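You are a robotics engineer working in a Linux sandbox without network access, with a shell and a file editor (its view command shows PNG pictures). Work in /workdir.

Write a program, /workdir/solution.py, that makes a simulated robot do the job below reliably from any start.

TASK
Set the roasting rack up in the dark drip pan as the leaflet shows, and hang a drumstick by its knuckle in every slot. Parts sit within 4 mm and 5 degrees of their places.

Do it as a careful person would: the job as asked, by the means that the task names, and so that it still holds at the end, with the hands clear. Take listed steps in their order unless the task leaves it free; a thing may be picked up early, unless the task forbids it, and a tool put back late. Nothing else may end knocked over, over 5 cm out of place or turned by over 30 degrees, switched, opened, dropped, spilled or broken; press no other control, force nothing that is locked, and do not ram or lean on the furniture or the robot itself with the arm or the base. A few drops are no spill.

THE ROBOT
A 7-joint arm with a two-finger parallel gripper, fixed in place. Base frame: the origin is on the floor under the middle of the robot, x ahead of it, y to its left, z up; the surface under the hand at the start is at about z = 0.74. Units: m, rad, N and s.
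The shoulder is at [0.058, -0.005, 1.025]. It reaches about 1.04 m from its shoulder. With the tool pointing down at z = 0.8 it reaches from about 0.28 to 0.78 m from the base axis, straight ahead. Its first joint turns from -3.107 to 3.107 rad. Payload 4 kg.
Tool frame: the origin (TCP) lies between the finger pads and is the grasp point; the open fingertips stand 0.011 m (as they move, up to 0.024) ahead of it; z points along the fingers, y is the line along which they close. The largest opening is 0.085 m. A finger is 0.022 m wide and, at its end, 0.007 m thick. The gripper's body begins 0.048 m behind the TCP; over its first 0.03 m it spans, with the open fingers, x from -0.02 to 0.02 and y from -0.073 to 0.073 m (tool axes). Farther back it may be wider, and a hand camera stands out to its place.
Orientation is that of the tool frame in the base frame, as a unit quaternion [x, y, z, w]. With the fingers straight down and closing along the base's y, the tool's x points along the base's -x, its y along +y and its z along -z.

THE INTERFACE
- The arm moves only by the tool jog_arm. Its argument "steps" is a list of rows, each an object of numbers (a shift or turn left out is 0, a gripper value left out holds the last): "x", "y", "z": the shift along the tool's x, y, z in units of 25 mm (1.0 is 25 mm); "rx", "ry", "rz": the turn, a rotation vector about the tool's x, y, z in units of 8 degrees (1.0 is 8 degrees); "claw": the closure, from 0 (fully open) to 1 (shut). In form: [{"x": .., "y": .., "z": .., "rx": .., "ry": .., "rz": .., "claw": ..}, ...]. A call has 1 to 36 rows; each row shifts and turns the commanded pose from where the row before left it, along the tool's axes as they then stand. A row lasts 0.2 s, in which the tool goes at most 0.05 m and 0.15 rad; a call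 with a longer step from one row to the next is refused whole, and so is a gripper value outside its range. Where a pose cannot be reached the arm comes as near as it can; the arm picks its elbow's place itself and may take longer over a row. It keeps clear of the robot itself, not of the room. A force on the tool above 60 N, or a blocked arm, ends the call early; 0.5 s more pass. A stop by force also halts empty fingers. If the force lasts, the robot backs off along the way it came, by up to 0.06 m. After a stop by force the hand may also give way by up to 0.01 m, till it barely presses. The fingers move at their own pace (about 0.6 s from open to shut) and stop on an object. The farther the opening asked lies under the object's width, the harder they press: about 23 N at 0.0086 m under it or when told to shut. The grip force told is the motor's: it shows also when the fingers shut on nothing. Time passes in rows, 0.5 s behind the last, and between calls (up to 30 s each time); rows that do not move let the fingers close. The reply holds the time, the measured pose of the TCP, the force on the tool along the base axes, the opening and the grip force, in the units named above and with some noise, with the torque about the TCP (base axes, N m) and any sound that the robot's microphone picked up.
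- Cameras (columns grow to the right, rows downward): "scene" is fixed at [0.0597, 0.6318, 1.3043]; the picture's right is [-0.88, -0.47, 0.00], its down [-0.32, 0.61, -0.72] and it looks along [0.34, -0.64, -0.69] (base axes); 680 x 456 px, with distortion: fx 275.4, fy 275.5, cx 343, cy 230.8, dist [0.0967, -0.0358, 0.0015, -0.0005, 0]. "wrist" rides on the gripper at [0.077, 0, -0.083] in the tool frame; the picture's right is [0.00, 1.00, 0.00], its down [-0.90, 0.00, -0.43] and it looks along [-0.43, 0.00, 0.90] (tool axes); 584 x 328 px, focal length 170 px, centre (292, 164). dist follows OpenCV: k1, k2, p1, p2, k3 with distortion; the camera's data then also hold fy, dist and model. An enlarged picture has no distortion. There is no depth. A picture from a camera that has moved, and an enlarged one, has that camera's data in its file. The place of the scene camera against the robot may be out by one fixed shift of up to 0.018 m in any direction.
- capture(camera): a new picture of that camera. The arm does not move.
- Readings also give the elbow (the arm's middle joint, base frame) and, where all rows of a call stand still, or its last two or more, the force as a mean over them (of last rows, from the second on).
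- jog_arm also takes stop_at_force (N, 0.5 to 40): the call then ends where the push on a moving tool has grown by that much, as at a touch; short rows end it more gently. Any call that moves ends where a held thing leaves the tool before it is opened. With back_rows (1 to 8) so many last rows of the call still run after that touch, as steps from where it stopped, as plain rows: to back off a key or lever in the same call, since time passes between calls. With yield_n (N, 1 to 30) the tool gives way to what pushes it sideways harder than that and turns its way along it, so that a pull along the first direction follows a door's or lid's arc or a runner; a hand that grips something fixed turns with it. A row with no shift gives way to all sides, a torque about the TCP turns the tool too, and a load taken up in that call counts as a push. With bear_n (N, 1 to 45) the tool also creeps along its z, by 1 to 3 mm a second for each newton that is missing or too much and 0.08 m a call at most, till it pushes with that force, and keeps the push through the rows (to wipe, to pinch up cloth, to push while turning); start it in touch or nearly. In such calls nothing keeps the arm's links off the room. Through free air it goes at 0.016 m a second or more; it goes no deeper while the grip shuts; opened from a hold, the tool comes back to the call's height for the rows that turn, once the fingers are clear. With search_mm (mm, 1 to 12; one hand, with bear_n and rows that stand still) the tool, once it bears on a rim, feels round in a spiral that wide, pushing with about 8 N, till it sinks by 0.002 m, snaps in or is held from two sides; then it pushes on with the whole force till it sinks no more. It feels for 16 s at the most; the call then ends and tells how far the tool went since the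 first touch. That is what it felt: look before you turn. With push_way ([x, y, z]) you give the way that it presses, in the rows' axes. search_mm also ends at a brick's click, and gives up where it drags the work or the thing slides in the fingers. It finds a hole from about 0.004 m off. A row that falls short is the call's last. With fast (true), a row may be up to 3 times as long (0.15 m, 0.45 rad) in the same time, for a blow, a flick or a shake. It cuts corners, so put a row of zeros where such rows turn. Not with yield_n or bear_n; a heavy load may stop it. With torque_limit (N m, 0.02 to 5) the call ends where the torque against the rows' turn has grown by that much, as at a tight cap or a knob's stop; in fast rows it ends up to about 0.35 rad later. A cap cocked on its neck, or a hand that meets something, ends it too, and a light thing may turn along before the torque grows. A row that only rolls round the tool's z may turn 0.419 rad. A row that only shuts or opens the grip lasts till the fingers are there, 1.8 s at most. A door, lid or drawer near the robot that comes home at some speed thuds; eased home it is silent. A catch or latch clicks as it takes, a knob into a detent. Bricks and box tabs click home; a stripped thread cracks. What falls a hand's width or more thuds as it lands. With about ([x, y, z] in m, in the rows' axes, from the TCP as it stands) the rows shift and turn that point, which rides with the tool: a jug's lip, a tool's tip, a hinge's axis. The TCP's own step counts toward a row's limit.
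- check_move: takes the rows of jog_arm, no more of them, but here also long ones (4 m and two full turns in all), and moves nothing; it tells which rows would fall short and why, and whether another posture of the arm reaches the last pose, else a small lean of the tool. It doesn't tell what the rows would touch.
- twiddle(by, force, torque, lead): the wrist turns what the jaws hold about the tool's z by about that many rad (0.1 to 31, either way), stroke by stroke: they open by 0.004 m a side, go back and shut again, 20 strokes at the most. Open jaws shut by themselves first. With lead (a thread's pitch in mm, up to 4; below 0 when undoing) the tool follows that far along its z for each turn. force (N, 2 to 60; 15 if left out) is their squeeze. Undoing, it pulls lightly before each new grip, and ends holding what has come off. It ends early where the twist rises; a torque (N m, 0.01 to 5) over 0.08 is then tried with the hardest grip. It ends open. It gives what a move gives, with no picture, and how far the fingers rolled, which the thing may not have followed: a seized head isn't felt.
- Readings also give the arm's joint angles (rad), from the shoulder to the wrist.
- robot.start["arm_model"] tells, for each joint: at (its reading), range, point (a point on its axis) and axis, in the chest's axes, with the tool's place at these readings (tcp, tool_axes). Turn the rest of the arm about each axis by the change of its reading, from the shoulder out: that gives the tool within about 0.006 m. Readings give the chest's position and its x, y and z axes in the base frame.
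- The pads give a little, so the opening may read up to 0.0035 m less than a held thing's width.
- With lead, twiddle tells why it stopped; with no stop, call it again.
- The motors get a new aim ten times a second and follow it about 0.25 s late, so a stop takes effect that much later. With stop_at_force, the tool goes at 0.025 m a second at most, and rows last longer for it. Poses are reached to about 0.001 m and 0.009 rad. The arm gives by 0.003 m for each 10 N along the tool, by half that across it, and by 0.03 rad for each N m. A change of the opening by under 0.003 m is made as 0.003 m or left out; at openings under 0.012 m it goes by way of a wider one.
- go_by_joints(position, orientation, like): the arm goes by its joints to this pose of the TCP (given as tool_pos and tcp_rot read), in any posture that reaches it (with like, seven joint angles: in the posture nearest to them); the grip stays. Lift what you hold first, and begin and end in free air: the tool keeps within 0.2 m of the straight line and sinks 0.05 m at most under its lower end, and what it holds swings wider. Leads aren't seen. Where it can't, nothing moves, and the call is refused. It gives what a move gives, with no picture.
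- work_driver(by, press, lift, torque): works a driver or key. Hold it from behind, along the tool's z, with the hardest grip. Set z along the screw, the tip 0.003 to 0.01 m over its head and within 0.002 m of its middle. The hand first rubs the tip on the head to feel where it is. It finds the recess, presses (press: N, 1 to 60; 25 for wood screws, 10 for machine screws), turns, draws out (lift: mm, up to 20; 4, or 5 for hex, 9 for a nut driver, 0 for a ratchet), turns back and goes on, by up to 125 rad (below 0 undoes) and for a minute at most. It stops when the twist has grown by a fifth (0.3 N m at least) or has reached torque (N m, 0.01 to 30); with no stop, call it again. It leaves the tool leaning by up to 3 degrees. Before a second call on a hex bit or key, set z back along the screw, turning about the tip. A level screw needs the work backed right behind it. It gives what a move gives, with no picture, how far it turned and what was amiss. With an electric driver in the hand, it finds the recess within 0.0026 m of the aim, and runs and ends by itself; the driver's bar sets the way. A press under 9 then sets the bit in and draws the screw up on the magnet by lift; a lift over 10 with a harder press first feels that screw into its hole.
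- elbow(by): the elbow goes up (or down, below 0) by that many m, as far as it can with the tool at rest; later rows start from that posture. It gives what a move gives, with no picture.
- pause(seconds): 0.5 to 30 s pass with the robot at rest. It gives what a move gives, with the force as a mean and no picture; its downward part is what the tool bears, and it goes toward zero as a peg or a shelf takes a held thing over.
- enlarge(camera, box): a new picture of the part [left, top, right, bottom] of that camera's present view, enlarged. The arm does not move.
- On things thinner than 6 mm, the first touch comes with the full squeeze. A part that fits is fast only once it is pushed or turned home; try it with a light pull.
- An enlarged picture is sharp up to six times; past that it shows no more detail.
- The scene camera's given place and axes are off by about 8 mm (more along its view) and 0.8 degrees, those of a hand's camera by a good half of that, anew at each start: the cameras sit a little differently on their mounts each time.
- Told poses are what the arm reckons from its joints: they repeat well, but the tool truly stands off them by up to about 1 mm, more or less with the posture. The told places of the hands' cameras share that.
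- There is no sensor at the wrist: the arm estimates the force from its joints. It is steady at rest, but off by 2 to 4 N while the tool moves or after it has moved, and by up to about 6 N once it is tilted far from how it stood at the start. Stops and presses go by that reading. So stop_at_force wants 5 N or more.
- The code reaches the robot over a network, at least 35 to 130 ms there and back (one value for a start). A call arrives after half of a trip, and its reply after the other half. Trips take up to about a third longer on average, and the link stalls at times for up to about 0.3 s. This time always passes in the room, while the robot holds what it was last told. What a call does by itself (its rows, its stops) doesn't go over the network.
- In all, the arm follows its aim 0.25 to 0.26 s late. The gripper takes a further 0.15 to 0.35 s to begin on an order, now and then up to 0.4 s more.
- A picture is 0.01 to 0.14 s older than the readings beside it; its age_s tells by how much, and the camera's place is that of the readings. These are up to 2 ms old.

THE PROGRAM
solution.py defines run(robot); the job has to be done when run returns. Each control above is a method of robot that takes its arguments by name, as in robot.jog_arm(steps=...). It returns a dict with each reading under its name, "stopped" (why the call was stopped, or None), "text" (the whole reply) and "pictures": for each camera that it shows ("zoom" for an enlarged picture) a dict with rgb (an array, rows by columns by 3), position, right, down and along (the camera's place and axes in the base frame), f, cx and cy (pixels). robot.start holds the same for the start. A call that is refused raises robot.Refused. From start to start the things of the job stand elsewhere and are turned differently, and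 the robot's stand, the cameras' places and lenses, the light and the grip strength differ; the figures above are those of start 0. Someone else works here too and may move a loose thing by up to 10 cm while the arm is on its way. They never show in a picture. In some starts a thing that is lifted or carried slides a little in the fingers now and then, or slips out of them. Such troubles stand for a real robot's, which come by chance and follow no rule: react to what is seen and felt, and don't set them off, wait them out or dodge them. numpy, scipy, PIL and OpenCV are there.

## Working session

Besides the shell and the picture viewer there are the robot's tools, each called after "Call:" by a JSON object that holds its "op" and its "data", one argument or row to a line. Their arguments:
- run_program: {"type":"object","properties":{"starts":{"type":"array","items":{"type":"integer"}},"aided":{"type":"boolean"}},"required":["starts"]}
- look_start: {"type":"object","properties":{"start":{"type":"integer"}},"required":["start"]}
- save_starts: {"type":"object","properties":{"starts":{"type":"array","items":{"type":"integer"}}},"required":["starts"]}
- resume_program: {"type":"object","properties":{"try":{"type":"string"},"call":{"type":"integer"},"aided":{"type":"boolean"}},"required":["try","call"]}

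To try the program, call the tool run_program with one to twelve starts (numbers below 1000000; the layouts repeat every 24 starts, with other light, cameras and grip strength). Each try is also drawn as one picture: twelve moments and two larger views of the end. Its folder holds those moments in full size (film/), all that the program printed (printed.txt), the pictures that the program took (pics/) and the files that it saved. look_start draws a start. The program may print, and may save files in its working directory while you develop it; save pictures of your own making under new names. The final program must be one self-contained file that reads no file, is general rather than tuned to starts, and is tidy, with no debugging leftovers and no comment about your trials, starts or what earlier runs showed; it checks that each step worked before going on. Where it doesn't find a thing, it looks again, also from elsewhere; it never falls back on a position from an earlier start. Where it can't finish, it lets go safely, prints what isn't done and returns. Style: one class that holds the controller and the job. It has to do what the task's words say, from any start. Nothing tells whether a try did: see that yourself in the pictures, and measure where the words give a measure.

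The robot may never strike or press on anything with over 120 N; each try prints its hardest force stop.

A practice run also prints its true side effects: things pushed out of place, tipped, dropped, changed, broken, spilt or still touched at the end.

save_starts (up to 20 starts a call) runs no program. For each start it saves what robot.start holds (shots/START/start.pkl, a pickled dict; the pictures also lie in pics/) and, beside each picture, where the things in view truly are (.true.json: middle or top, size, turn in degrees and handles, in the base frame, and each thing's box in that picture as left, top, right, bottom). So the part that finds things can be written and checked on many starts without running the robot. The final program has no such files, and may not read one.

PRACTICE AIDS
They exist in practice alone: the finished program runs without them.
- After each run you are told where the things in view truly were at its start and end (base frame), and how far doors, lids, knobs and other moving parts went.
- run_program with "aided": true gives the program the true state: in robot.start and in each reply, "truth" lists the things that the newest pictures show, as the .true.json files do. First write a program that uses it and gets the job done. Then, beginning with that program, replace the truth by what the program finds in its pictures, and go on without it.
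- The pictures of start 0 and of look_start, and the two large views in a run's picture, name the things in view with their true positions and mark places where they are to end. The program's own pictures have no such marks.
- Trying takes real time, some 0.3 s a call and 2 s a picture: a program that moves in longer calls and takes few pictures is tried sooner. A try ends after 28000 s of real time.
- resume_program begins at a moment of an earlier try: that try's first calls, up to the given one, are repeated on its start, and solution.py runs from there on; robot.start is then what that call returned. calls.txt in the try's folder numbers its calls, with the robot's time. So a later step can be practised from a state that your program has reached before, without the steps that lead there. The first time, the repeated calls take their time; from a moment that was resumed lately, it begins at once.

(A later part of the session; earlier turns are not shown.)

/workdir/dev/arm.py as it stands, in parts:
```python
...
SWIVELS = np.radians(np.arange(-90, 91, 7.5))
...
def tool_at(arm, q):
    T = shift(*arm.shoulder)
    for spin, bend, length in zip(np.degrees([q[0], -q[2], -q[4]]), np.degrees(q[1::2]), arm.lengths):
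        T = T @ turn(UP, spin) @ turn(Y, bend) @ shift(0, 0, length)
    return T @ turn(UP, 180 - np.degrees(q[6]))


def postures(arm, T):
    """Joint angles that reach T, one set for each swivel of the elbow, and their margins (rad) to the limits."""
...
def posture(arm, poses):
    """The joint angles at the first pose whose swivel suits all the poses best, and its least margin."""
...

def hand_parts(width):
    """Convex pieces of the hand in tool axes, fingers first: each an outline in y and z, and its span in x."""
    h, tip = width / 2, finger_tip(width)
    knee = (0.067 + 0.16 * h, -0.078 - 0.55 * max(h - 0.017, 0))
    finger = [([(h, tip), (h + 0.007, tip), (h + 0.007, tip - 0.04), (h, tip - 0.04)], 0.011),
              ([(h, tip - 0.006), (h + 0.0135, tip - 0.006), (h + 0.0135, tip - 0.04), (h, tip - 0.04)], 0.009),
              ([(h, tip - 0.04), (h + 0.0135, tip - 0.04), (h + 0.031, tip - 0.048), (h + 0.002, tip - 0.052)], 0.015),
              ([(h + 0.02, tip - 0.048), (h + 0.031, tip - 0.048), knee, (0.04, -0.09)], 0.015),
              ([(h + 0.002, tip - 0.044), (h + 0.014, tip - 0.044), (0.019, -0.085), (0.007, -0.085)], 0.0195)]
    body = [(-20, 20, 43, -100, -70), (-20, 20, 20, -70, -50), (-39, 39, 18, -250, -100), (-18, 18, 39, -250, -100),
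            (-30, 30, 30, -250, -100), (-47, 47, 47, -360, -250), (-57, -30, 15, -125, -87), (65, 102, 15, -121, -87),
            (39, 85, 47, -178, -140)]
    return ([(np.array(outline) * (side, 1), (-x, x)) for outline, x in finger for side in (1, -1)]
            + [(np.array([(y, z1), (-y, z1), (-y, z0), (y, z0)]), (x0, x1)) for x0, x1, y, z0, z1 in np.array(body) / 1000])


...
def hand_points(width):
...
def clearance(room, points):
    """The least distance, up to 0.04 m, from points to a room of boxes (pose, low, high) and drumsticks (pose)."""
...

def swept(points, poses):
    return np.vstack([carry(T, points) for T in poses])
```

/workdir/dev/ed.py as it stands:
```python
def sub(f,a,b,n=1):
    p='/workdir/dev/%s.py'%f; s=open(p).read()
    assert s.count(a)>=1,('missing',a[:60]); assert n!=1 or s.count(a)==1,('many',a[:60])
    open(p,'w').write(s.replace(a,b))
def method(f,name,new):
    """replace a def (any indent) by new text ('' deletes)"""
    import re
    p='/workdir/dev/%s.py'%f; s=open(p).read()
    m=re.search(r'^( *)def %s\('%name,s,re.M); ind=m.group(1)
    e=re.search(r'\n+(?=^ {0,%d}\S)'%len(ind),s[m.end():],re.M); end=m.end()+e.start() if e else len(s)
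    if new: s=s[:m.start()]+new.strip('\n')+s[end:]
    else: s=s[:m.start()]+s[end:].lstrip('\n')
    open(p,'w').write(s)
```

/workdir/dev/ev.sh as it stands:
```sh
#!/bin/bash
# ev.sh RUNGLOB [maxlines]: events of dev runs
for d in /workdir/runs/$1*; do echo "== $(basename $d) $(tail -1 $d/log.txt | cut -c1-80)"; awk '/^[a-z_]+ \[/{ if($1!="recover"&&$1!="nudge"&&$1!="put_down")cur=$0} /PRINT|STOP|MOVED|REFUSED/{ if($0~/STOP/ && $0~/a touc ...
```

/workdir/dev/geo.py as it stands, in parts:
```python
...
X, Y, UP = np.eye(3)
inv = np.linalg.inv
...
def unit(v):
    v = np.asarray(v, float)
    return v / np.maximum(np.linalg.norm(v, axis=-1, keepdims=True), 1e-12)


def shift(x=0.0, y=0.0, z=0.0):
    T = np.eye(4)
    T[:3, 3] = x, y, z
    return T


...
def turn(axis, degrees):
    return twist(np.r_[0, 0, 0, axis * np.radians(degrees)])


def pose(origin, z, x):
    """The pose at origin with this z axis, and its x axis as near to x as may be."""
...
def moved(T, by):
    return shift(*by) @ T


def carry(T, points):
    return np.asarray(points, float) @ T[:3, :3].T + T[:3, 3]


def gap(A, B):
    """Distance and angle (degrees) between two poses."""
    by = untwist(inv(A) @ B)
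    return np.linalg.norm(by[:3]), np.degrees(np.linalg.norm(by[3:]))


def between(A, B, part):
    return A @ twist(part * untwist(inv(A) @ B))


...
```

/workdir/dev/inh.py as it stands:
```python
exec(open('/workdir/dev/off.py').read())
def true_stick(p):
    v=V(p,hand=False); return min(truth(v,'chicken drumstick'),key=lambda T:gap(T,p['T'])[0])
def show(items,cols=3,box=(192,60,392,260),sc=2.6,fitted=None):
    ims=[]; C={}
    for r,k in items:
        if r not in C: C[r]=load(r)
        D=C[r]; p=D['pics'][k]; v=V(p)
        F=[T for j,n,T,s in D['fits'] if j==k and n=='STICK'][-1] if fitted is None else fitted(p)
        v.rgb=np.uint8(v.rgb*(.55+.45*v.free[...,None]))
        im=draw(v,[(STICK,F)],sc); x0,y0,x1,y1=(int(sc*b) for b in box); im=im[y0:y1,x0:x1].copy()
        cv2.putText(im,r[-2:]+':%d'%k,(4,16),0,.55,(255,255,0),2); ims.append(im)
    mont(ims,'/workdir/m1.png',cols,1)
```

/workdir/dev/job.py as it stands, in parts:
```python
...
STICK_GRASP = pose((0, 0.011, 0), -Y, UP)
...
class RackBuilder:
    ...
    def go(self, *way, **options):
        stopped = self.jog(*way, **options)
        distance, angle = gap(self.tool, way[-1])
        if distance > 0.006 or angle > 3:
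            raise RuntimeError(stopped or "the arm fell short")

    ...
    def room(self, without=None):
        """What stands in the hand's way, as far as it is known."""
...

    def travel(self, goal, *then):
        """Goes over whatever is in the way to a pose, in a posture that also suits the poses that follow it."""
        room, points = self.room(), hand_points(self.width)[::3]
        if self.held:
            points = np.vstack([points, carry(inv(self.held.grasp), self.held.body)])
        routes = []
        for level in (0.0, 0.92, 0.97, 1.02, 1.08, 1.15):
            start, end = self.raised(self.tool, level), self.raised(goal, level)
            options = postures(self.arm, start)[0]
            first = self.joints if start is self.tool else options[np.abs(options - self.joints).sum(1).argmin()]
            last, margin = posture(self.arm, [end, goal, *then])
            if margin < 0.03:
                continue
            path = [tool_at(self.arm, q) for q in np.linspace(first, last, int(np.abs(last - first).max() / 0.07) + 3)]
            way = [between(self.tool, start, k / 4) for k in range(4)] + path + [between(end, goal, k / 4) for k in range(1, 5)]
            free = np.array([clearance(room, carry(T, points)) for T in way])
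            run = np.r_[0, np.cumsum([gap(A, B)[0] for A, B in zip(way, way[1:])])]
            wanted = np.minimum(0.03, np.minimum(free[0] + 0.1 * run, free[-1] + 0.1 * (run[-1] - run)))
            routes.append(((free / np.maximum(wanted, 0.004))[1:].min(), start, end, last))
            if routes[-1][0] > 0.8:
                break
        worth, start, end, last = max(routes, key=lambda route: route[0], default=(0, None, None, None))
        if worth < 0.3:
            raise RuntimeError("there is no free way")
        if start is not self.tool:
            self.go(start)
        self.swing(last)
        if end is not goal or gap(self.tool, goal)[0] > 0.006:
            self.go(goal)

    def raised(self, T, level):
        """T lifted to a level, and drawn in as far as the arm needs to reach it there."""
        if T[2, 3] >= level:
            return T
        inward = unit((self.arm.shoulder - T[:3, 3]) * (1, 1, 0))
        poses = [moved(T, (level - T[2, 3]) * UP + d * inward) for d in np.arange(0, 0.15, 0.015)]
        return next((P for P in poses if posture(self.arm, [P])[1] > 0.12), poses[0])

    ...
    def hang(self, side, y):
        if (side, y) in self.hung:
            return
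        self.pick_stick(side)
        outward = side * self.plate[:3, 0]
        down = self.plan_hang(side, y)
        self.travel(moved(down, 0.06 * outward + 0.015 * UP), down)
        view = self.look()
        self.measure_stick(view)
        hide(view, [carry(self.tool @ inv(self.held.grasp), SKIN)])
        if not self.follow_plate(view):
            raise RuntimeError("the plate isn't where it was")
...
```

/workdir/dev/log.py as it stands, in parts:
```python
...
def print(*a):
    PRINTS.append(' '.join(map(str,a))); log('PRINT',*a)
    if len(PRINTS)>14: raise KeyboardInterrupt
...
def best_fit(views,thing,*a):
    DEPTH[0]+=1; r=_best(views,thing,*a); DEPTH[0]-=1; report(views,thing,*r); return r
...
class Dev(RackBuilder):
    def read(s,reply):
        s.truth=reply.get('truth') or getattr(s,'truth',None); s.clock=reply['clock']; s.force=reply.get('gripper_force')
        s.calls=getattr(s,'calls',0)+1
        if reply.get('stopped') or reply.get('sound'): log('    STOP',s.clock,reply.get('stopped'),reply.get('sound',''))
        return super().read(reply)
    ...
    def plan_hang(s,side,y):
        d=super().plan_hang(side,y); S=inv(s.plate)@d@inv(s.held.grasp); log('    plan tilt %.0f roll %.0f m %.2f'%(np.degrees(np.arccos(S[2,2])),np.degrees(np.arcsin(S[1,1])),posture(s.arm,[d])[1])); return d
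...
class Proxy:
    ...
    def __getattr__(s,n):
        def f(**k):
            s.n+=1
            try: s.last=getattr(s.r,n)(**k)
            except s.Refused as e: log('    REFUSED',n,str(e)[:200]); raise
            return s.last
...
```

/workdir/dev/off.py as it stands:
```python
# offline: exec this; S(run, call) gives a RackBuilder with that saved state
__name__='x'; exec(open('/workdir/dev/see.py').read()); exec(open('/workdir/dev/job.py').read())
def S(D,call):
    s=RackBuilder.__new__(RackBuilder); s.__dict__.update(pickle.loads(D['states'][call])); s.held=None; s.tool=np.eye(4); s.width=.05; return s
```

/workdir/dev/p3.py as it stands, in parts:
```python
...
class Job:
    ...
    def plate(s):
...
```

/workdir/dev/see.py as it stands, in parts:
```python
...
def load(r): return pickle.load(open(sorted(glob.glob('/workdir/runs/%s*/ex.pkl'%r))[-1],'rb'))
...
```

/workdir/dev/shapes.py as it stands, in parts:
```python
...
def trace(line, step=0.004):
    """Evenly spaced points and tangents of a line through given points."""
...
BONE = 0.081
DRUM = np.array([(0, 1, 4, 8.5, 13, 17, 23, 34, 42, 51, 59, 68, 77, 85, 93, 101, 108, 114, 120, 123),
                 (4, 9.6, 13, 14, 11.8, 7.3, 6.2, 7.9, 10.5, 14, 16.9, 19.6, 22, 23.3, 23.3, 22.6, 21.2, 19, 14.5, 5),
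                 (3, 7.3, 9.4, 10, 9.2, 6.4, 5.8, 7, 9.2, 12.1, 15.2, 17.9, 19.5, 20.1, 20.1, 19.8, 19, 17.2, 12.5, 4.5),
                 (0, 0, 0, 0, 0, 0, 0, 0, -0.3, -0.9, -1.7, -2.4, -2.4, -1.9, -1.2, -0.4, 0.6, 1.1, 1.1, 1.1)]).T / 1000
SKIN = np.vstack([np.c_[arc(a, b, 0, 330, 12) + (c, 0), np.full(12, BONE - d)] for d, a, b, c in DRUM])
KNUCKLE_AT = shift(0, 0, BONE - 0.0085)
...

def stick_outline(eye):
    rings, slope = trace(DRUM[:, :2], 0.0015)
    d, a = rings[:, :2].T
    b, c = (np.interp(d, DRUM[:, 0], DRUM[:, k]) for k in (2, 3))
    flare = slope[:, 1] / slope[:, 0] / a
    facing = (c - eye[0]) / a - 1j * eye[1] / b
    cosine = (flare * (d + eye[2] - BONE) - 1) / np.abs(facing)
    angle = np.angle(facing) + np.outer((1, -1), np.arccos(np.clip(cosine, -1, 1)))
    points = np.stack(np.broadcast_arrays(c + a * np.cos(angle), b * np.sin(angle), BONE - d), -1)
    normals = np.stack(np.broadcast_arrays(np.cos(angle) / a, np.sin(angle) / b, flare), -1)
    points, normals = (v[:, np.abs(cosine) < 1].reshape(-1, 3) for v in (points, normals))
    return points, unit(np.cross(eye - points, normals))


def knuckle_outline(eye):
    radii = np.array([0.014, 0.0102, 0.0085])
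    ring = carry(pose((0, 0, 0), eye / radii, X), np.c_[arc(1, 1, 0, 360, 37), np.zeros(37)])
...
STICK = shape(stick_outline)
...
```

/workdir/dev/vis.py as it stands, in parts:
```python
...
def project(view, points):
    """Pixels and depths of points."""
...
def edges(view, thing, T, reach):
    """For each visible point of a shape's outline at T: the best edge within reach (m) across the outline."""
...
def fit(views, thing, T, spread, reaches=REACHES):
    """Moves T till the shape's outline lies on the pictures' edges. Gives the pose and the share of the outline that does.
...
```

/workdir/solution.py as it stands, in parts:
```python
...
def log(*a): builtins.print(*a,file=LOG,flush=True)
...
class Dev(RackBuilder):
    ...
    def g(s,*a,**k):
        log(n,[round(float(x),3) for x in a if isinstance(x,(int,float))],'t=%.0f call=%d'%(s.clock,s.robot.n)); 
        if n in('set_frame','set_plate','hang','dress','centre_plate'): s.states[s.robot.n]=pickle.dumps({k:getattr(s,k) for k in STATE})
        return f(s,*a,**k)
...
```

View /workdir/m1.png

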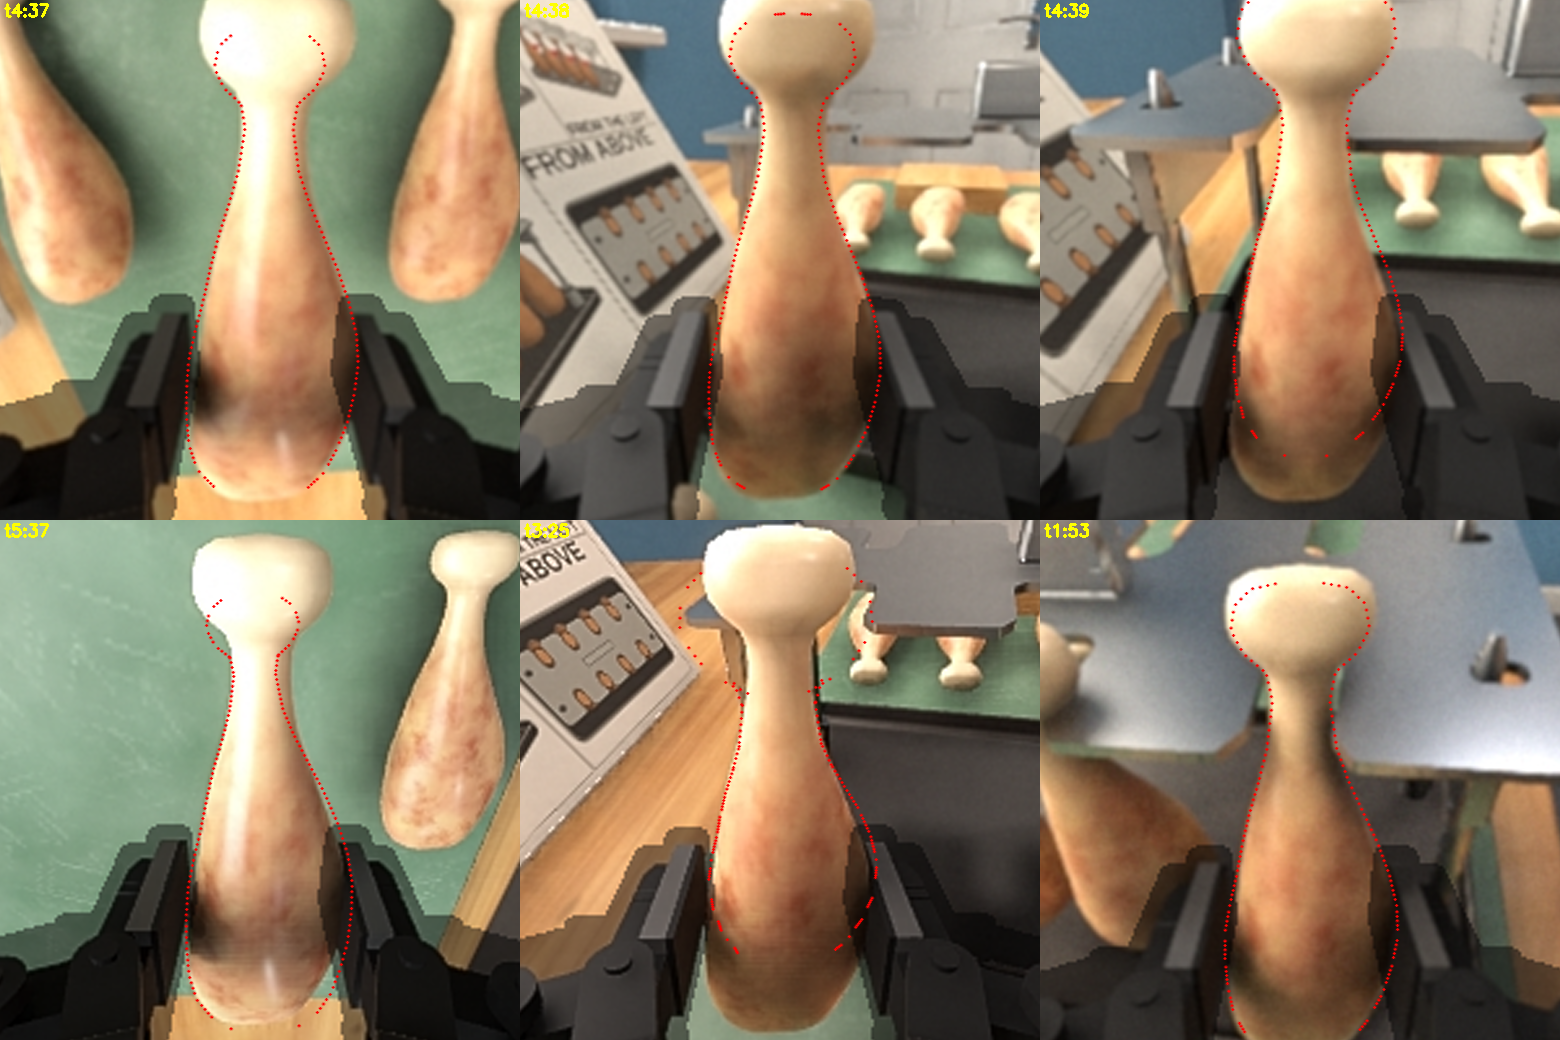

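```bash
cd /workdir; grep -a "RIM survey" runs/021_start*/log.txt | grep "\] \[" | cut -c6-150; python -c "
exec(open('/workdir/dev/inh.py').read())
def tr(p):
    t=true_stick(p); g=p['T']@inv(STICK_GRASP)
    return pose(t[:3,3],t[:3,2],g[:3,0])
show([('021_start4',37),('021_start0',27),('021_start2',28),('021_start5',37),('021_start3',29),('021_start1',51)],fitted=tr,box=(212,40,372,260),sc=3,cols=3)"
```

```text
021_start0/log.txt:    fit 6 RIM survey 20.00 [ 0.2  0.9  0.   0.   0.  -0.3] [-2.  -2.2  0.3 -0.1 -0.1  0.2]
021_start1/log.txt:    fit 7 RIM survey 18.00 [0.1 2.  0.2 0.  0.  0. ] [-1.1 -3.1  3.9  0.1  0.3  0. ]
021_start2/log.txt:    fit 6 RIM survey 20.00 [-0.2  1.  -0.1  0.   0.   0.5] [-5.2 -0.1 -4.1 -0.1 -0.   0.1]
021_start3/log.txt:    fit 6 RIM survey 20.00 [-0.9 -0.6  0.1  0.   0.   0. ] [-0.4  3.2  4.3  0.6  0.2  0.2]
021_start4/log.txt:    fit 6 RIM survey 11.00 [1.2 5.4 0.1 0.  0.  0.5] [-0.1 -0.8  3.8 -0.4  0.2 -0.4]
021_start4/log.txt:    fit 16 RIM survey 15.00 [-0.8  0.3  0.1  0.   0.   0.5] [-2.6  4.4  5.5 -0.3  0.2 -0.4]
021_start5/log.txt:    fit 7 RIM survey 20.00 [-0.2  0.9  0.1  0.   0.   0.3] [-0.9  1.3  2.  -0.2 -0.  -0.5]
```

View /workdir/m1.png

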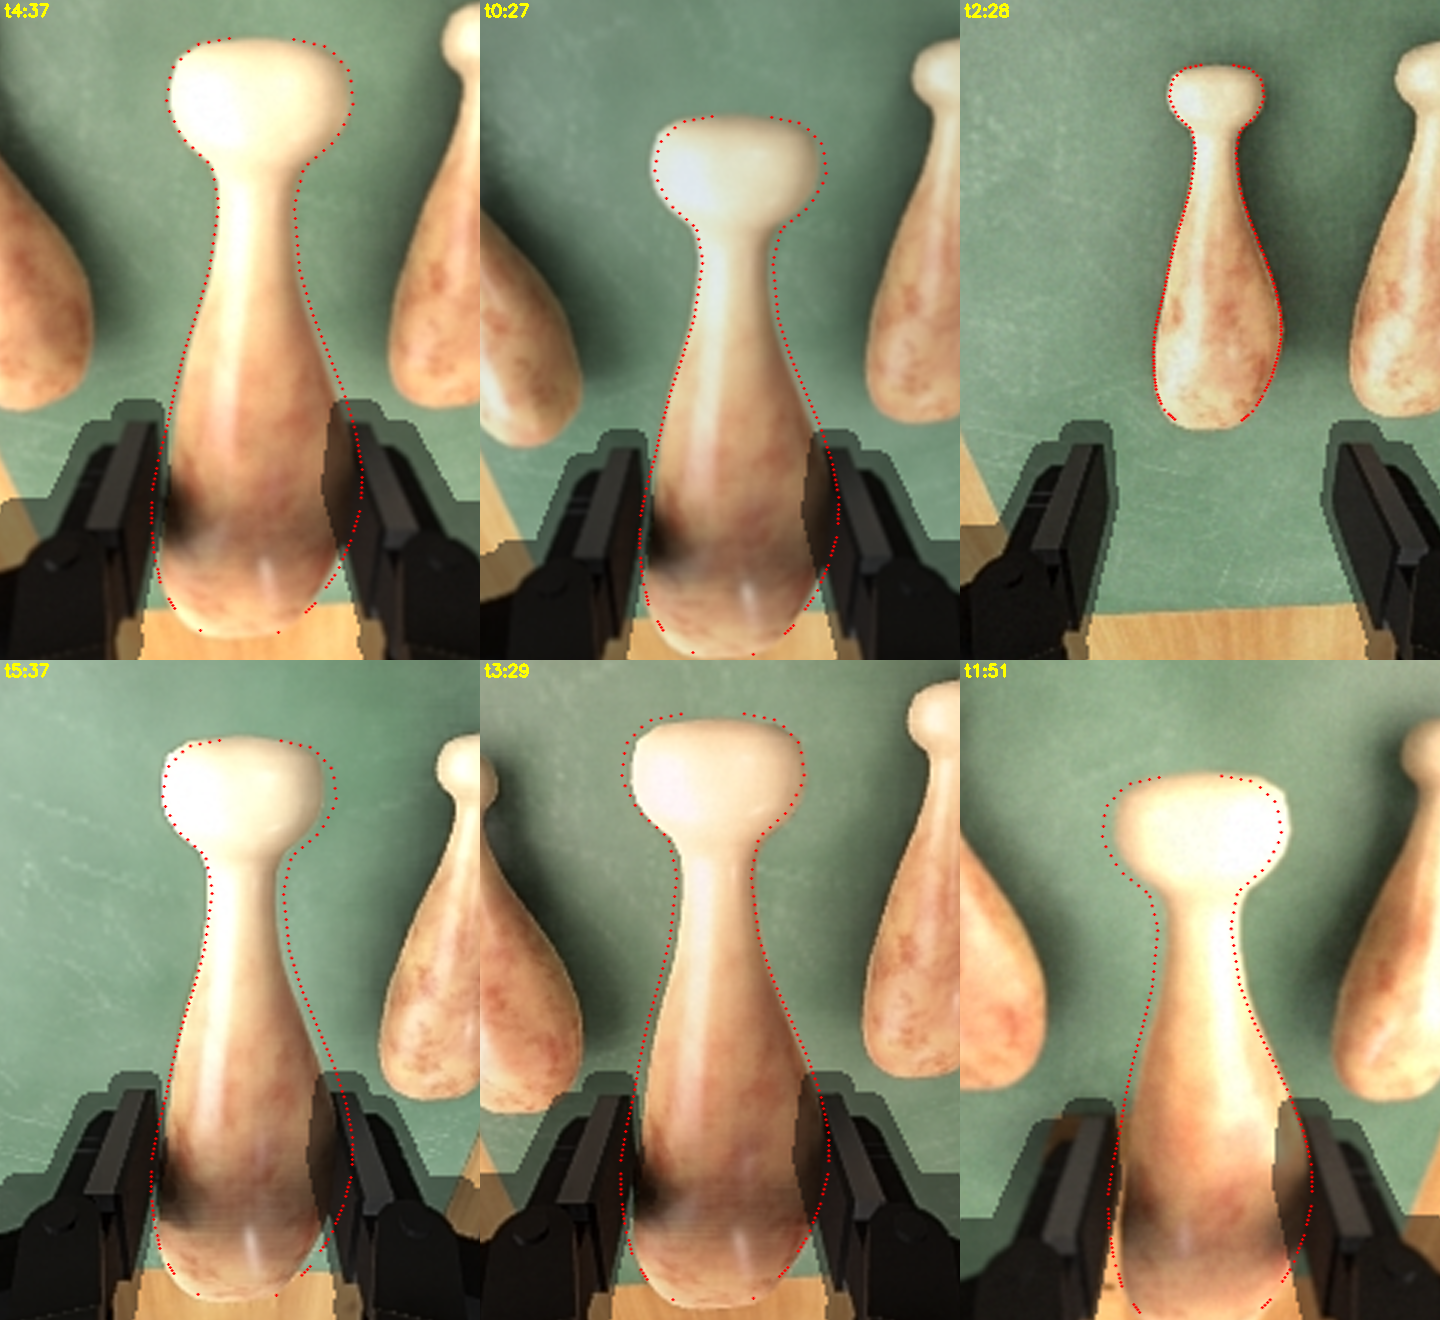

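```bash
cd /workdir; cat > /tmp/a.py <<'E'
exec(open('/workdir/dev/inh.py').read())
for r in ['021_start%d'%s for s in range(6)]+['018']:
    D=load(r); sz={(t['name'][:7],tuple(t['size'])) for p in D['pics'][:30] for t in p['truth'] if 'drums' in t['name'][:15] and 'chick' in t['name']}
    # outline offsets (mm, + = image is wider) by station, at the true pose, lift views only
    rows=[]
    for k,p in enumerate(D['pics'][:90]):
        if p['who']=='pick_stick' and .038<p['w']<.047:
            t=true_stick(p); g=p['T']@inv(STICK_GRASP); T=pose(t[:3,3],t[:3,2],g[:3,0]); v=V(p)
            T,_=fit([v],STICK,T,(2,0,1,0,1.5,0),(.003,.002,.002))
            e=edges(v,STICK,T,.0025); d=(BONE-e.points[:,2])*1000; px=project(v,carry(T,e.points))[0]; ax=project(v,carry(T,e.points*(0,0,1)))[0]
            sg=np.sign(((px-ax)*e.out).sum(1)); off=e.offset*sg/e.per_metre*1000
            rows.append([np.median(off[(d>=a)&(d<b)&(e.weight>.5)]) if ((d>=a)&(d<b)&(e.weight>.5)).any() else np.nan for a,b in zip(E_:=[0,3,7,11,16,22,30,40,50,60,70,80,100,115,124],E_[1:])])
    print(r,sz,'f',D['pics'][24]['f']); print(np.round(np.nanmedian(rows,0),1))
E
python /tmp/a.py 2>&1 | grep -v Warn
```

```text
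  File "/tmp/a.py", line 12
    rows.append([np.median(off[(d>=a)&(d<b)&(e.weight>.5)]) if ((d>=a)&(d<b)&(e.weight>.5)).any() else np.nan for a,b in zip(E_:=[0,3,7,11,16,22,30,40,50,60,70,80,100,115,124],E_[1:])])
                                                                                                                             ^^^^^^^^^^^^^^^^^^^^^^^^^^^^^^^^^^^^^^^^^^^^^^^^^^
SyntaxError: assignment expression cannot be used in a comprehension iterable expression
```

```bash
cd /workdir; sed -i 's/zip(E_:=\[0,3,7,11,16,22,30,40,50,60,70,80,100,115,124\],E_/zip(E_,E_/; 2i E_=[0,3,7,11,16,22,30,40,50,60,70,80,100,115,124]' /tmp/a.py; python /tmp/a.py 2>&1 | grep -v "Warn\|nanmed"
```

```text
021_start0 {('chicken', (0.046, 0.041, 0.123))} f 169.7
[ 0.2 -0.2 -0.3 -0.5 -0.5 -0.2 -0.3 -0.3 -0.7 -1.2  nan -1.2 -0.2  nan]
021_start1 {('chicken', (0.046, 0.041, 0.123))} f 169.7
[ 0.2 -0.1 -0.3 -0.2 -0.4 -0.2 -0.3 -0.5 -0.6 -0.7 -1.3 -1.   0.1  nan]
021_start2 {('chicken', (0.046, 0.041, 0.123))} f 169.7
[ 0.1 -0.2 -0.4 -0.5 -0.4 -0.3 -0.4 -0.4 -0.9 -1.4 -1.5 -0.6 -0.2  0.4]
021_start3 {('chicken', (0.046, 0.041, 0.123))} f 169.7
[ 0.1 -0.4 -0.5 -0.5 -0.5 -0.3 -0.4 -0.6 -1.  -1.3  nan -1.  -0.3  nan]
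021_start4 {('chicken', (0.046, 0.041, 0.123))} f 249.2
[ 0.1 -0.3 -0.4 -0.3 -0.5 -0.3 -0.5 -0.7 -1.1 -1.4 -1.3 -0.6 -0.3  1.3]
021_start5 {('chicken', (0.046, 0.041, 0.123))} f 169.7
[ 0.2 -0.5 -0.8 -0.8 -0.6 -0.4 -0.5 -0.7 -1.1 -1.3  nan  nan -0.3  nan]
018 {('chicken', (0.046, 0.041, 0.123))} f 169.7
[ 0.2 -0.1 -0.3 -0.4 -0.5 -0.2 -0.3 -0.4 -0.7 -1.  -1.5 -1.  -0.2  0.2]
```

```bash
cd /workdir/dev; python - <<'E'
from ed import *
sub('shapes','(4, 9.6, 13, 14, 11.8, 7.3, 6.2, 7.9, 10.5, 14, 16.9, 19.6, 22, 23.3, 23.3, 22.6, 21.2, 19, 14.5, 5)','(4, 9.6, 12.7, 13.5, 11.3, 6.9, 5.9, 7.5, 10, 13.2, 15.9, 18.5, 20.9, 22.3, 22.6, 22.1, 20.9, 18.8, 14.5, 5)')
method('shapes','stick_outline','''
def stick_outline(eye):
    d, a = DRUM_RINGS[:, :2].T
    b, c = (np.interp(d, DRUM[:, 0], DRUM[:, k]) for k in (2, 3))
    flare = DRUM_SLOPES[:, 1] / DRUM_SLOPES[:, 0] / a
    facing = (c - eye[0]) / a - 1j * eye[1] / b
    cosine = (flare * (d + eye[2] - BONE) - 1) / np.abs(facing)
    angle = np.angle(facing) + np.outer((1, -1), np.arccos(np.clip(cosine, -1, 1)))
    points = np.stack(np.broadcast_arrays(c + a * np.cos(angle), b * np.sin(angle), BONE - d), -1)
    normals = np.stack(np.broadcast_arrays(np.cos(angle) / a, np.sin(angle) / b, flare), -1)
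    points, normals = (v[:, np.abs(cosine) < 1].reshape(-1, 3) for v in (points, normals))
    spacing = np.interp(points[1:, 2], (-0.035, -0.025, 0.055, 0.065), (0.0012, 0.003, 0.003, 0.001))
    run = np.cumsum(np.linalg.norm(np.diff(points, axis=0), axis=1) / spacing)
    kept = np.unique(run.astype(int), return_index=True)[1] + 1
    return points[kept], unit(np.cross(eye - points, normals))[kept]
''')
sub('shapes','SKIN = ','DRUM_RINGS, DRUM_SLOPES = trace(DRUM[:, :2], 0.0003)\nSKIN = ')
E
cd ..; cat >> dev/inh.py <<'E'
def dataset():
    import os
    if os.path.exists('/tmp/inh.pkl'): return pickle.load(open('/tmp/inh.pkl','rb'))
    out=[]
    for r in ['021_start%d'%s for s in range(6)]+['018']:
        D=load(r); n=0
        for k,p in enumerate(D['pics']):
            if p['who'] in('pick_stick','hang') and .038<p['w']<.047 and n<26: out.append((r,k,p)); n+=1
    pickle.dump(out,open('/tmp/inh.pkl','wb')); return out
def evaluate(f,top=6):
    rows=[]; data=dataset()
    for r,k,p in data:
        t=true_stick(p); T,s=f(p); G=inv(p['T']); a,b=G@t,G@T
        e=1000*((b@KNUCKLE_AT)[:3,3]-(a@KNUCKLE_AT)[:3,3]); pit=lambda A:np.degrees(np.arctan2(A[2,2],A[0,2]))
        rows.append((*e,pit(b)-pit(a),s,pit(a)))
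    rows=np.array(rows); print(len(rows),'mean',rows[:,:5].mean(0),'sd',rows[:,:4].std(0),'min score',rows[:,4].min().round(2))
    for i in np.argsort(-np.linalg.norm(rows[:,:3],axis=1))[:top]: print('  ',data[i][0],data[i][1],rows[i].round(1))
    return rows
E
cat > /tmp/a.py <<'E'
exec(open('/workdir/dev/inh.py').read())
def mk(spread,reaches,step=8):
    def f(p):
        stick=p['T']@inv(STICK_GRASP)
        slid=[stick@turn(X,pitch) for pitch in range(-44,45,step)]
        return best_fit([V(p)],STICK,slid,spread,reaches)
    return f
evaluate(mk((1,2,2,6,1.5,2),(.008,.006,.004,.003,.002,.0015)))
evaluate(mk((1,1,2,6,1.5,2),(.005,.004,.003,.002,.0015)))
E
time python /tmp/a.py
```

```text
149 mean [ 0.02  0.4  -0.96 -0.88  0.92] sd [0.67 3.22 2.25 2.01] min score 0.67
   021_start4 38 [  0.9   1.6 -11.5 -12.1   1.    7.5]
   021_start4 49 [  0.8   2.1 -11.1 -12.    1.    7.8]
   021_start3 45 [-0.1  9.3 -2.6 -2.8  0.9 -2.3]
   021_start4 60 [ 0.8  7.5 -5.3 -5.1  0.9  1.4]
   021_start5 75 [ 0.7 -8.4 -3.4 -3.7  1.  -4.8]
   021_start3 56 [ 0.5  8.2 -3.4 -3.   0.9 -1.1]
149 mean [ 0.02  0.38 -1.11 -0.91  0.91] sd [0.68 3.22 2.23 2.03] min score 0.65
   021_start4 38 [  0.9   1.6 -11.7 -12.2   1.    7.5]
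   021_start4 49 [  0.8   2.1 -11.2 -12.    1.    7.8]
   021_start3 45 [-0.1  9.3 -2.7 -2.5  0.9 -2.3]
   021_start5 75 [ 0.7 -8.5 -3.9 -2.8  0.9 -4.8]
   021_start4 60 [ 0.8  7.5 -5.4 -5.2  0.9  1.4]
   021_start3 56 [ 0.5  8.2 -3.3 -3.   0.9 -1.1]
real	0m25.961s
user	0m25.361s
sys	0m0.748s
```

```bash
cd /workdir; python - <<'E'
s=open('/workdir/dev/inh.py').read()
s=s.replace("e=1000*((b@KNUCKLE_AT)[:3,3]-(a@KNUCKLE_AT)[:3,3])","C=shift(0,0,BONE-.0615); e=1000*((b@C)[:3,3]-(a@C)[:3,3])").replace("pit(b)-pit(a),s,pit(a)","np.degrees(np.arccos(T[2,2])-np.arccos(t[2,2])),s,pit(b)")
s=s.replace("    return rows\n","    print('  pitches',np.sort(rows[:,5]).round()[[0,1,2,3,4,10,len(rows)//2,-10,-5,-4,-3,-2,-1]]); return rows\n").replace("np.linalg.norm(rows[:,:3],axis=1)","np.linalg.norm(rows[:,:4],axis=1)")
open('/workdir/dev/inh.py','w').write(s)
E
python /tmp/a.py
```

```text
149 mean [-0.03 -0.23 -0.15 -0.18  0.92] sd [0.67 0.71 0.9  1.13] min score 0.67
   021_start5 66 [ 0.4 -0.6  3.1  4.1  0.8  0.3]
   018 57 [-1.9 -0.8  2.1  3.1  0.8 -4.9]
   021_start0 27 [-0.5 -1.   1.9  3.2  0.8 -0.8]
   018 36 [ 1.5 -0.3  1.3 -3.1  1.  -6.4]
   018 52 [-1.9  0.4  1.7  2.4  0.9 -4.6]
   018 26 [ 1.  -0.3  2.1 -2.6  1.  -6.4]
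  pitches [-12.  -9.  -9.  -9.  -9.  -9.  -4.  -0.   1.   1.   5.  10.  10.]
149 mean [-0.02 -0.23 -0.27 -0.2   0.91] sd [0.67 0.7  0.81 1.12] min score 0.65
   021_start4 34 [ 0.4 -0.   0.5  5.9  0.7 12.7]
   021_start5 66 [ 0.4 -0.6  2.9  3.9  0.8  0.1]
   021_start5 53 [-0.  -1.2 -2.8 -2.3  0.8  6. ]
   018 26 [ 0.9 -0.3  1.6 -2.2  1.  -5.9]
   021_start0 24 [-0.7 -1.   1.   2.3  0.9 -1.5]
   018 41 [ 1.5 -0.2  1.4 -1.7  0.9 -5.4]
  pitches [-12.  -9.  -9.  -9.  -9.  -9.  -4.  -0.   0.   1.   6.   9.  13.]
```

```bash
cd /workdir
cd dev; python - <<'E'
from ed import *
method('job','measure_stick','''
    def measure_stick(self, view):
        """Looks how the drumstick sits in the fingers."""
        stick = self.tool @ inv(self.held.grasp)
        slid = [stick @ shift(0, -abs(pitch) / 6000) @ turn(X, pitch) for pitch in range(-56, 57, 8)]
        stick, score = best_fit([view], STICK, slid, (1, 1.5, 2, 6, 1.5, 2), (0.006, 0.004, 0.003, 0.002, 0.0015))
        if score < 0.5:
            raise RuntimeError("the drumstick doesn't show in the fingers")
        self.held.grasp = inv(stick) @ self.tool
''')
E
cd ..; cat > /tmp/a.py <<'E'
exec(open('/workdir/dev/off.py').read())
D=load('021_start0'); print(list(D['states'])[:12])
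s=S(D,181); s.built=True
for k in (43,44,49):
    p=D['pics'][k]; q,m=posture(s.arm,[p['T']]); print(k,p['who'],p['call'],p['T'][:3,3],q,m)
s.tool=D['pics'][49]['T']; s.width=.043; s.held=SimpleNamespace(grasp=STICK_GRASP,body=SKIN); s.lying=[T for T in s.lying if gap(T,s.tool)[0]>.1]
down=s.plan_hang(-1,-.084); goal=moved(down,-.06*s.plate[:3,0]+.015*UP)
qa,ma=postures(s.arm,s.tool); qb,mb=postures(s.arm,goal)
print(goal[:3,3],goal[:3,2])
for i in range(0,25,2): print(int(np.degrees(SWIVELS[i])),qa[i],ma[i].round(2),qb[i],mb[i].round(2))
print(posture(s.arm,[goal,down]))
E
python /tmp/a.py; sed -n 181,200p runs/021_start0/calls.txt | tr '\n' ';'
```

```text
[15, 36, 55, 74, 82, 94, 118, 132, 156, 181, 197, 202]
43 pick_stick 164 [0.31 0.31 0.86] [ 0.76  0.47 -0.    1.93 -0.25  0.77 -1.29] 0.5999707591465118
44 hang 170 [0.4  0.25 0.84] [ 1.71  1.14  0.57  1.88  0.79  0.95 -2.68] 0.37098750836883987
49 pick_stick 189 [0.74 0.11 0.86] [0.22 1.   0.   0.84 0.15 1.2  2.16] 0.700822548844124
[0.36 0.21 0.84] [ 0.65 -0.66 -0.37]
-90 [ 0.58  1.37  1.65  0.84 -1.4   1.6   2.71] 0.34 [ 2.09  1.69  1.46  1.91 -0.57  0.99 -1.39] 0.51
-75 [ 0.57  1.28  1.4   0.84 -1.16  1.49  2.68] 0.38 [ 2.06  1.51  1.27  1.91 -0.3   0.89 -1.66] 0.63
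-59 [ 0.55  1.19  1.14  0.84 -0.92  1.38  2.62] 0.44 [ 1.99  1.35  1.07  1.91  0.01  0.85 -1.97] 0.63
-45 [ 0.49  1.12  0.88  0.84 -0.67  1.3   2.53] 0.53 [ 1.88  1.2   0.85  1.91  0.31  0.89 -2.28] 0.63
-29 [ 0.42  1.05  0.6   0.84 -0.41  1.23  2.42] 0.64 [ 1.73  1.08  0.59  1.91  0.58  1.   -2.54] 0.51
-14 [ 0.32  1.02  0.3   0.84 -0.13  1.2   2.29] 0.7 [ 1.55  1.01  0.31  1.91  0.79  1.15 -2.75] 0.3
0 [0.22 1.   0.   0.84 0.15 1.2  2.16] 0.7 [ 1.33  0.98 -0.    1.91  0.95  1.33 -2.92] 0.14
14 [ 0.11  1.02 -0.3   0.84  0.42  1.24  2.04] 0.7 [ 1.12  1.01 -0.31  1.91  1.07  1.53 -3.05] 0.01
29 [ 0.01  1.05 -0.6   0.84  0.69  1.3   1.93] 0.7 [ 0.94  1.08 -0.59  1.91  1.17  1.75  3.13] -0.08
45 [-0.06  1.12 -0.88  0.84  0.94  1.39  1.85] 0.65 [ 0.79  1.2  -0.85  1.91  1.25  1.97  3.05] 0.01
59 [-0.11  1.19 -1.14  0.84  1.18  1.49  1.78] 0.55 [ 0.68  1.35 -1.07  1.91  1.32  2.2   2.97] -0.16
75 [-0.14  1.28 -1.4   0.84  1.41  1.61  1.75] 0.43 [ 0.61  1.51 -1.27  1.91  1.38  2.44  2.9 ] -0.39
90 [-0.15  1.37 -1.65  0.84  1.64  1.73  1.75] 0.31 [ 0.58  1.69 -1.46  1.91  1.42  2.67  2.82] -0.63
(array([ 1.73,  1.08,  0.59,  1.91,  0.58,  1.  , -2.54]), np.float64(0.3965289289261107))
181 401.6 s jog_arm;182 403.8 s go_by_joints;183 404.0 s capture;184 405.7 s jog_arm;185 407.9 s jog_arm;186 409.9 s jog_arm;187 411.8 s jog_arm;188 411.9 s capture;189 416.0 s jog_arm;190 422.6 s go_by_joints;191 429.2 s jog_arm;192 432.1 s jog_arm;193 434.1 s jog_arm;194 435.4 s jog_arm;195 436.7 s jog_arm;196 437.9 s jog_arm;197 439.2 s jog_arm;198 440.4 s jog_arm;199 441.7 s jog_arm;200 442.9 s jog_arm;
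```

```bash
cd /workdir; cat > /tmp/a.py <<'E'
exec(open('/workdir/dev/off.py').read())
for r in('021_start2','021_start1'):
  D=load(r); calls=sorted(D['states']); P=D['pics']; n=0
  for k,p in enumerate(P):
    if p['who']=='pick_stick' and p['w']<.047 and P[k+1]['who']=='hang' and n<9:
        n+=1
        if r[-1]=='1' and n<4: continue
        s=S(D,max(c for c in calls if c<=p['call'])); s.lying=[T for T in s.lying if gap(T,p['T'])[0]>.095]
        A,B=p['T'],P[k+1]['T']; room=s.room(); pts=np.vstack([hand_points(.043)[::3],carry(inv(STICK_GRASP),SKIN)])
        qa,qb=posture(s.arm,[A])[0],posture(s.arm,[B])[0]
        path=[tool_at(s.arm,q) for q in np.linspace(qa,qb,13)]; cart=[between(A,B,t) for t in np.linspace(0,1,13)]
        print(k,'u%.0f'%(1000*carry(inv(s.pan),A[:3,3])[0]),'dq',(qb-qa).round(1),'J free',[int(1000*clearance(room,carry(T,pts))) for T in path[::2]],'minz %.3f'%min(T[2,3] for T in path),'C free',[int(1000*clearance(room,carry(T,pts))) for T in cart[::2]],'m %.2f'%posture(s.arm,cart)[1])
E
python /tmp/a.py
```

```text
24 u-204 dq [ 0.6  0.5  0.3 -0.2  1.2  0.5 -0.9] J free [40, 9, -13, -19, -13, 0, 16] minz 0.774 C free [40, 40, 40, 34, 35, 40, 16] m 0.38
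29 u-207 dq [ 0.9  0.5  0.6  0.3  1.2 -0.1 -1.2] J free [40, 25, -9, -21, -13, 3, 34] minz 0.773 C free [40, 40, 40, 34, 29, 31, 34] m 0.36
35 u-205 dq [ 0.9  0.6  0.4 -0.   1.1  0.3 -1.4] J free [40, 6, -18, -12, -9, 6, 33] minz 0.781 C free [40, 40, 40, 32, 29, 32, 33] m 0.36
40 u-210 dq [ 0.9  0.7  0.4 -0.2  1.2  0.3 -1.4] J free [40, 40, 13, -2, -2, 3, 33] minz 0.789 C free [40, 40, 40, 34, 29, 30, 33] m 0.39
46 u-208 dq [ 0.5  0.5 -0.  -0.2  1.1  0.7 -1.3] J free [40, 40, 26, 14, 14, 12, 34] minz 0.805 C free [40, 40, 40, 34, 29, 31, 34] m 0.44
54 u212 dq [-0.4  0.3 -0.   0.1 -1.3  0.4  0.2] J free [40, 18, -1, -10, -6, 7, 24] minz 0.782 C free [40, 40, 40, 34, 25, 24, 24] m 0.13
59 u213 dq [-0.4  0.4  0.  -0.1 -1.3  0.6  0.4] J free [40, 18, 1, -8, -5, 6, 21] minz 0.784 C free [40, 40, 40, 35, 27, 26, 21] m 0.36
64 u207 dq [-0.6  0.7 -0.7 -0.6 -0.6  0.8  0.1] J free [40, 28, 1, -14, -11, 7, 29] minz 0.777 C free [40, 40, 40, 32, 25, 25, 29] m 0.33
69 u215 dq [-0.5  0.6 -0.5 -0.7 -0.5  1.   0.3] J free [40, 40, 23, 9, 8, 11, 22] minz 0.799 C free [40, 40, 40, 38, 27, 22, 22] m 0.27
40 u-211 dq [ 0.6  0.6  0.2 -0.3  1.   0.6 -1.3] J free [40, 40, 32, 18, 16, 10, 29] minz 0.808 C free [40, 40, 40, 37, 29, 27, 29] m 0.37
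45 u212 dq [ 1.4 -0.   0.5  1.1  0.6 -0.2 -4.7] J free [40, -2, -9, -16, -20, 8, 31] minz 0.787 C free [40, 34, -1, -8, -13, -12, 31] m 0.15
51 u214 dq [ 1.5  0.1  0.5  0.7  0.6 -0.  -4.7] J free [40, 0, -9, -18, -18, -7, 32] minz 0.792 C free [40, 40, -1, -3, -15, -11, 32] m 0.12
58 u213 dq [ 1.4  0.   0.4  1.1  0.6 -0.2 -4.7] J free [40, 0, -10, -15, -20, 10, 40] minz 0.785 C free [40, 34, -1, -10, -12, -9, 40] m 0.15
101 u208 dq [-0.4  0.6 -0.3 -0.6 -1.   0.7  0.3] J free [40, 34, 8, -7, -6, 9, 25] minz 0.784 C free [40, 40, 40, 32, 24, 23, 25] m 0.31
107 u205 dq [-0.3  0.7 -0.1 -0.9 -1.2  0.9  0.3] J free [40, 39, 15, -1, -1, 10, 27] minz 0.789 C free [40, 40, 40, 31, 24, 24, 27] m 0.27
```

```bash
cd /workdir/dev; python - <<'E'
from ed import *
method('job','travel','''
    def travel(self, goal, *then):
        """Goes to a pose by the lowest way that is free, and in a posture that also suits the poses that follow it."""
        room, points = self.room(), hand_points(self.width)[::3]
        if self.held:
            points = np.vstack([points, carry(inv(self.held.grasp), self.held.body)])
        last, margin = posture(self.arm, [goal, *then])
        routes = []
        for level, legs in itertools.product((0.0, 0.9, 0.94, 0.98, 1.03, 1.09, 1.15), (1, 3)):
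            start, end = self.raised(self.tool, level), self.raised(goal, level)
            stops = [(start, 0)] * (start is not self.tool) + [(between(start, end, k / legs), k / legs) for k in range(1, legs)]
            stops += [(end, 1)] * (end is not goal)
            route = [nearest_posture(self.arm, T, self.joints + part * (last - self.joints)) for T, part in stops] + [last]
            if margin > 0.03 and all(q is not None for q in route):
                routes.append((freedom(self.arm, room, points, [self.joints, *route]), route))
                if routes[-1][0] > 0.7:
                    break
        worth, route = max(routes, key=lambda route: route[0], default=(0, None))
        if worth < 0.3:
            raise RuntimeError("there is no free way")
        for joints in route:
            self.swing(joints)
        if gap(self.tool, goal)[0] > 0.006:
            self.go(goal)
''')
method('job','swing','''
    def swing(self, joints, halvings=3):
        """Goes evenly by the joints, in pieces so short that the robot has no cause to choose another way."""
        half = (self.joints + joints) / 2
        middle, goal = tool_at(self.arm, half), tool_at(self.arm, joints)
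        if gap(middle, between(self.tool, goal, 0.5))[0] < 0.1 and middle[2, 3] > min(self.tool[2, 3], goal[2, 3]) - 0.03 or not halvings:
            try:
                stopped = self.read(self.robot.go_by_joints(position=goal[:3, 3].tolist(), like=joints.tolist(),
                                                            orientation=Rotation.from_matrix(goal[:3, :3]).as_quat().tolist()))
            except self.robot.Refused:
                if not halvings:
                    self.go(goal)
                    return
            else:
                if stopped:
                    raise RuntimeError(stopped)
                return
        self.swing(half, halvings - 1)
        self.swing(joints, halvings - 1)
''')
sub('arm','''def hand_parts(width):''','''def nearest_posture(arm, T, like):
    """The joint angles at T that are most like some others, or None."""
    options, margins = postures(arm, T)
    best = np.argmin(((options - like) ** 2).sum(1) - 10 * np.minimum(margins, 0.15))
    return options[best] if margins[best] > 0.03 else None


def hand_parts(width):''')
sub('arm','''def swept(points, poses):''','''def freedom(arm, room, points, route):
    """The least share of a good clearance that the tool's points keep along a route of postures. Near its ends less will do."""
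    way = [tool_at(arm, q) for a, b in zip(route, route[1:]) for q in np.linspace(a, b, int(np.abs(b - a).max() / 0.07) + 3)]
    free = np.array([clearance(room, carry(T, points)) for T in way])
    free += max(0.004 - min(free[0], free[-1]), 0)
    run = np.r_[0, np.cumsum([gap(A, B)[0] for A, B in zip(way, way[1:])])]
    return (free / np.minimum(0.025, np.minimum(free[0] + 0.1 * run, free[-1] + 0.1 * (run[-1] - run)))).min()


def swept(points, poses):''')
sub('log',"log('    REFUSED',n,str(e)[:200])","log('    REFUSED',n,str(e)[:40],np.round(J[0].joints,2).tolist(),np.round(k.get('like',0),2).tolist(),bool(J[0].held))")
E
cd ..; grep -a "PLATE follow_plate\|PLATE check" runs/021_start1/log.txt | awk '$5<0.56' | cut -c1-90 | head -30; for s in 0 2 3 4 5; do grep -a "PLATE follow_plate" runs/021_start$s/log.txt | awk '{print $5}' | sort -n | head -5 | tr '\n' ' '; echo; done
```

```text
    fit 36 PLATE follow_plate 0.54 [-0.3 -0.2 -0.3  0.   0.   0. ] 
    fit 41 PLATE follow_plate 0.48 [ 0.2  0.2 -0.3  0.   0.   0. ] 
    fit 42 PLATE follow_plate 0.45 [-0.2  1.2 -0.3  0.   0.   0.1] 
    fit 46 PLATE follow_plate 0.50 [ 0.4 -0.2 -0.3  0.   0.   0. ] 
    fit 47 PLATE follow_plate 0.50 [-0.3  1.2 -0.3  0.   0.   0.1] 
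    fit 48 PLATE follow_plate 0.54 [-0.7  1.  -0.3  0.   0.   0.3] 
    fit 52 PLATE follow_plate 0.53 [-0.1  0.4 -0.3  0.   0.   0. ] 
    fit 54 PLATE follow_plate 0.45 [-0.2  1.2 -0.3  0.   0.   0.1] 
    fit 62 PLATE follow_plate 0.42 [-0.2  1.4 -0.3  0.   0.   0.1] 
    fit 64 PLATE follow_plate 0.40 [-0.2  1.4 -0.3  0.   0.   0.1] 
    fit 66 PLATE follow_plate 0.55 [ 0.3  1.5 -0.3  0.   0.  -0.1] 
    fit 67 PLATE follow_plate 0.39 [-0.1  1.4 -0.3  0.   0.   0. ] 
    fit 70 PLATE follow_plate 0.40 [-0.2  1.4 -0.3  0.   0.   0. ] 
    fit 71 PLATE follow_plate 0.53 [-0.5  1.2 -0.3  0.   0.   0.1] 
    fit 72 PLATE follow_plate 0.55 [ 0.6  1.3 -0.3  0.   0.  -0.1] 
    fit 73 PLATE follow_plate 0.44 [-0.3  1.3 -0.3  0.   0.   0.1] 
    fit 75 PLATE follow_plate 0.51 [ 0.9  1.1 -0.3  0.   0.  -0.3] 
    fit 76 PLATE follow_plate 0.40 [ 0.2  1.8 -0.3  0.   0.  -0.1] 
    fit 79 PLATE follow_plate 0.39 [-0.2  1.3 -0.3  0.   0.   0. ] 
    fit 81 PLATE follow_plate 0.55 [ 0.7  0.8 -0.3  0.   0.  -0.1] 
    fit 82 PLATE follow_plate 0.42 [-0.1  1.1 -0.3  0.   0.   0.1] 
    fit 84 PLATE follow_plate 0.41 [-0.3  1.2 -0.3  0.   0.   0.1] 
    fit 87 PLATE follow_plate 0.39 [-0.3  1.3 -0.3  0.   0.   0. ] 
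    fit 90 PLATE follow_plate 0.45 [-0.1  1.1 -0.3  0.   0.   0.1] 
    fit 93 PLATE follow_plate 0.45 [-0.   0.7 -0.3  0.   0.   0.1] 
    fit 95 PLATE follow_plate 0.39 [-0.2  1.  -0.3  0.   0.   0. ] 
    fit 97 PLATE follow_plate 0.55 [-0.2  0.7 -0.3  0.   0.   0.2] 
    fit 98 PLATE follow_plate 0.45 [-0.4  0.9 -0.3  0.   0.   0.2] 
    fit 102 PLATE follow_plate 0.48 [-1.   0.1 -0.3  0.   0.  -0.6] 
    fit 103 PLATE follow_plate 0.41 [-0.1  0.9 -0.3  0.   0.   0.1] 
0.67 0.67 0.73 0.86 0.87 
0.65 0.65 0.66 0.67 0.67 
0.60 0.63 0.63 0.64 0.65 
0.52 0.53 0.56 0.62 0.62 
0.52 0.55 0.56 0.63 0.67 
```

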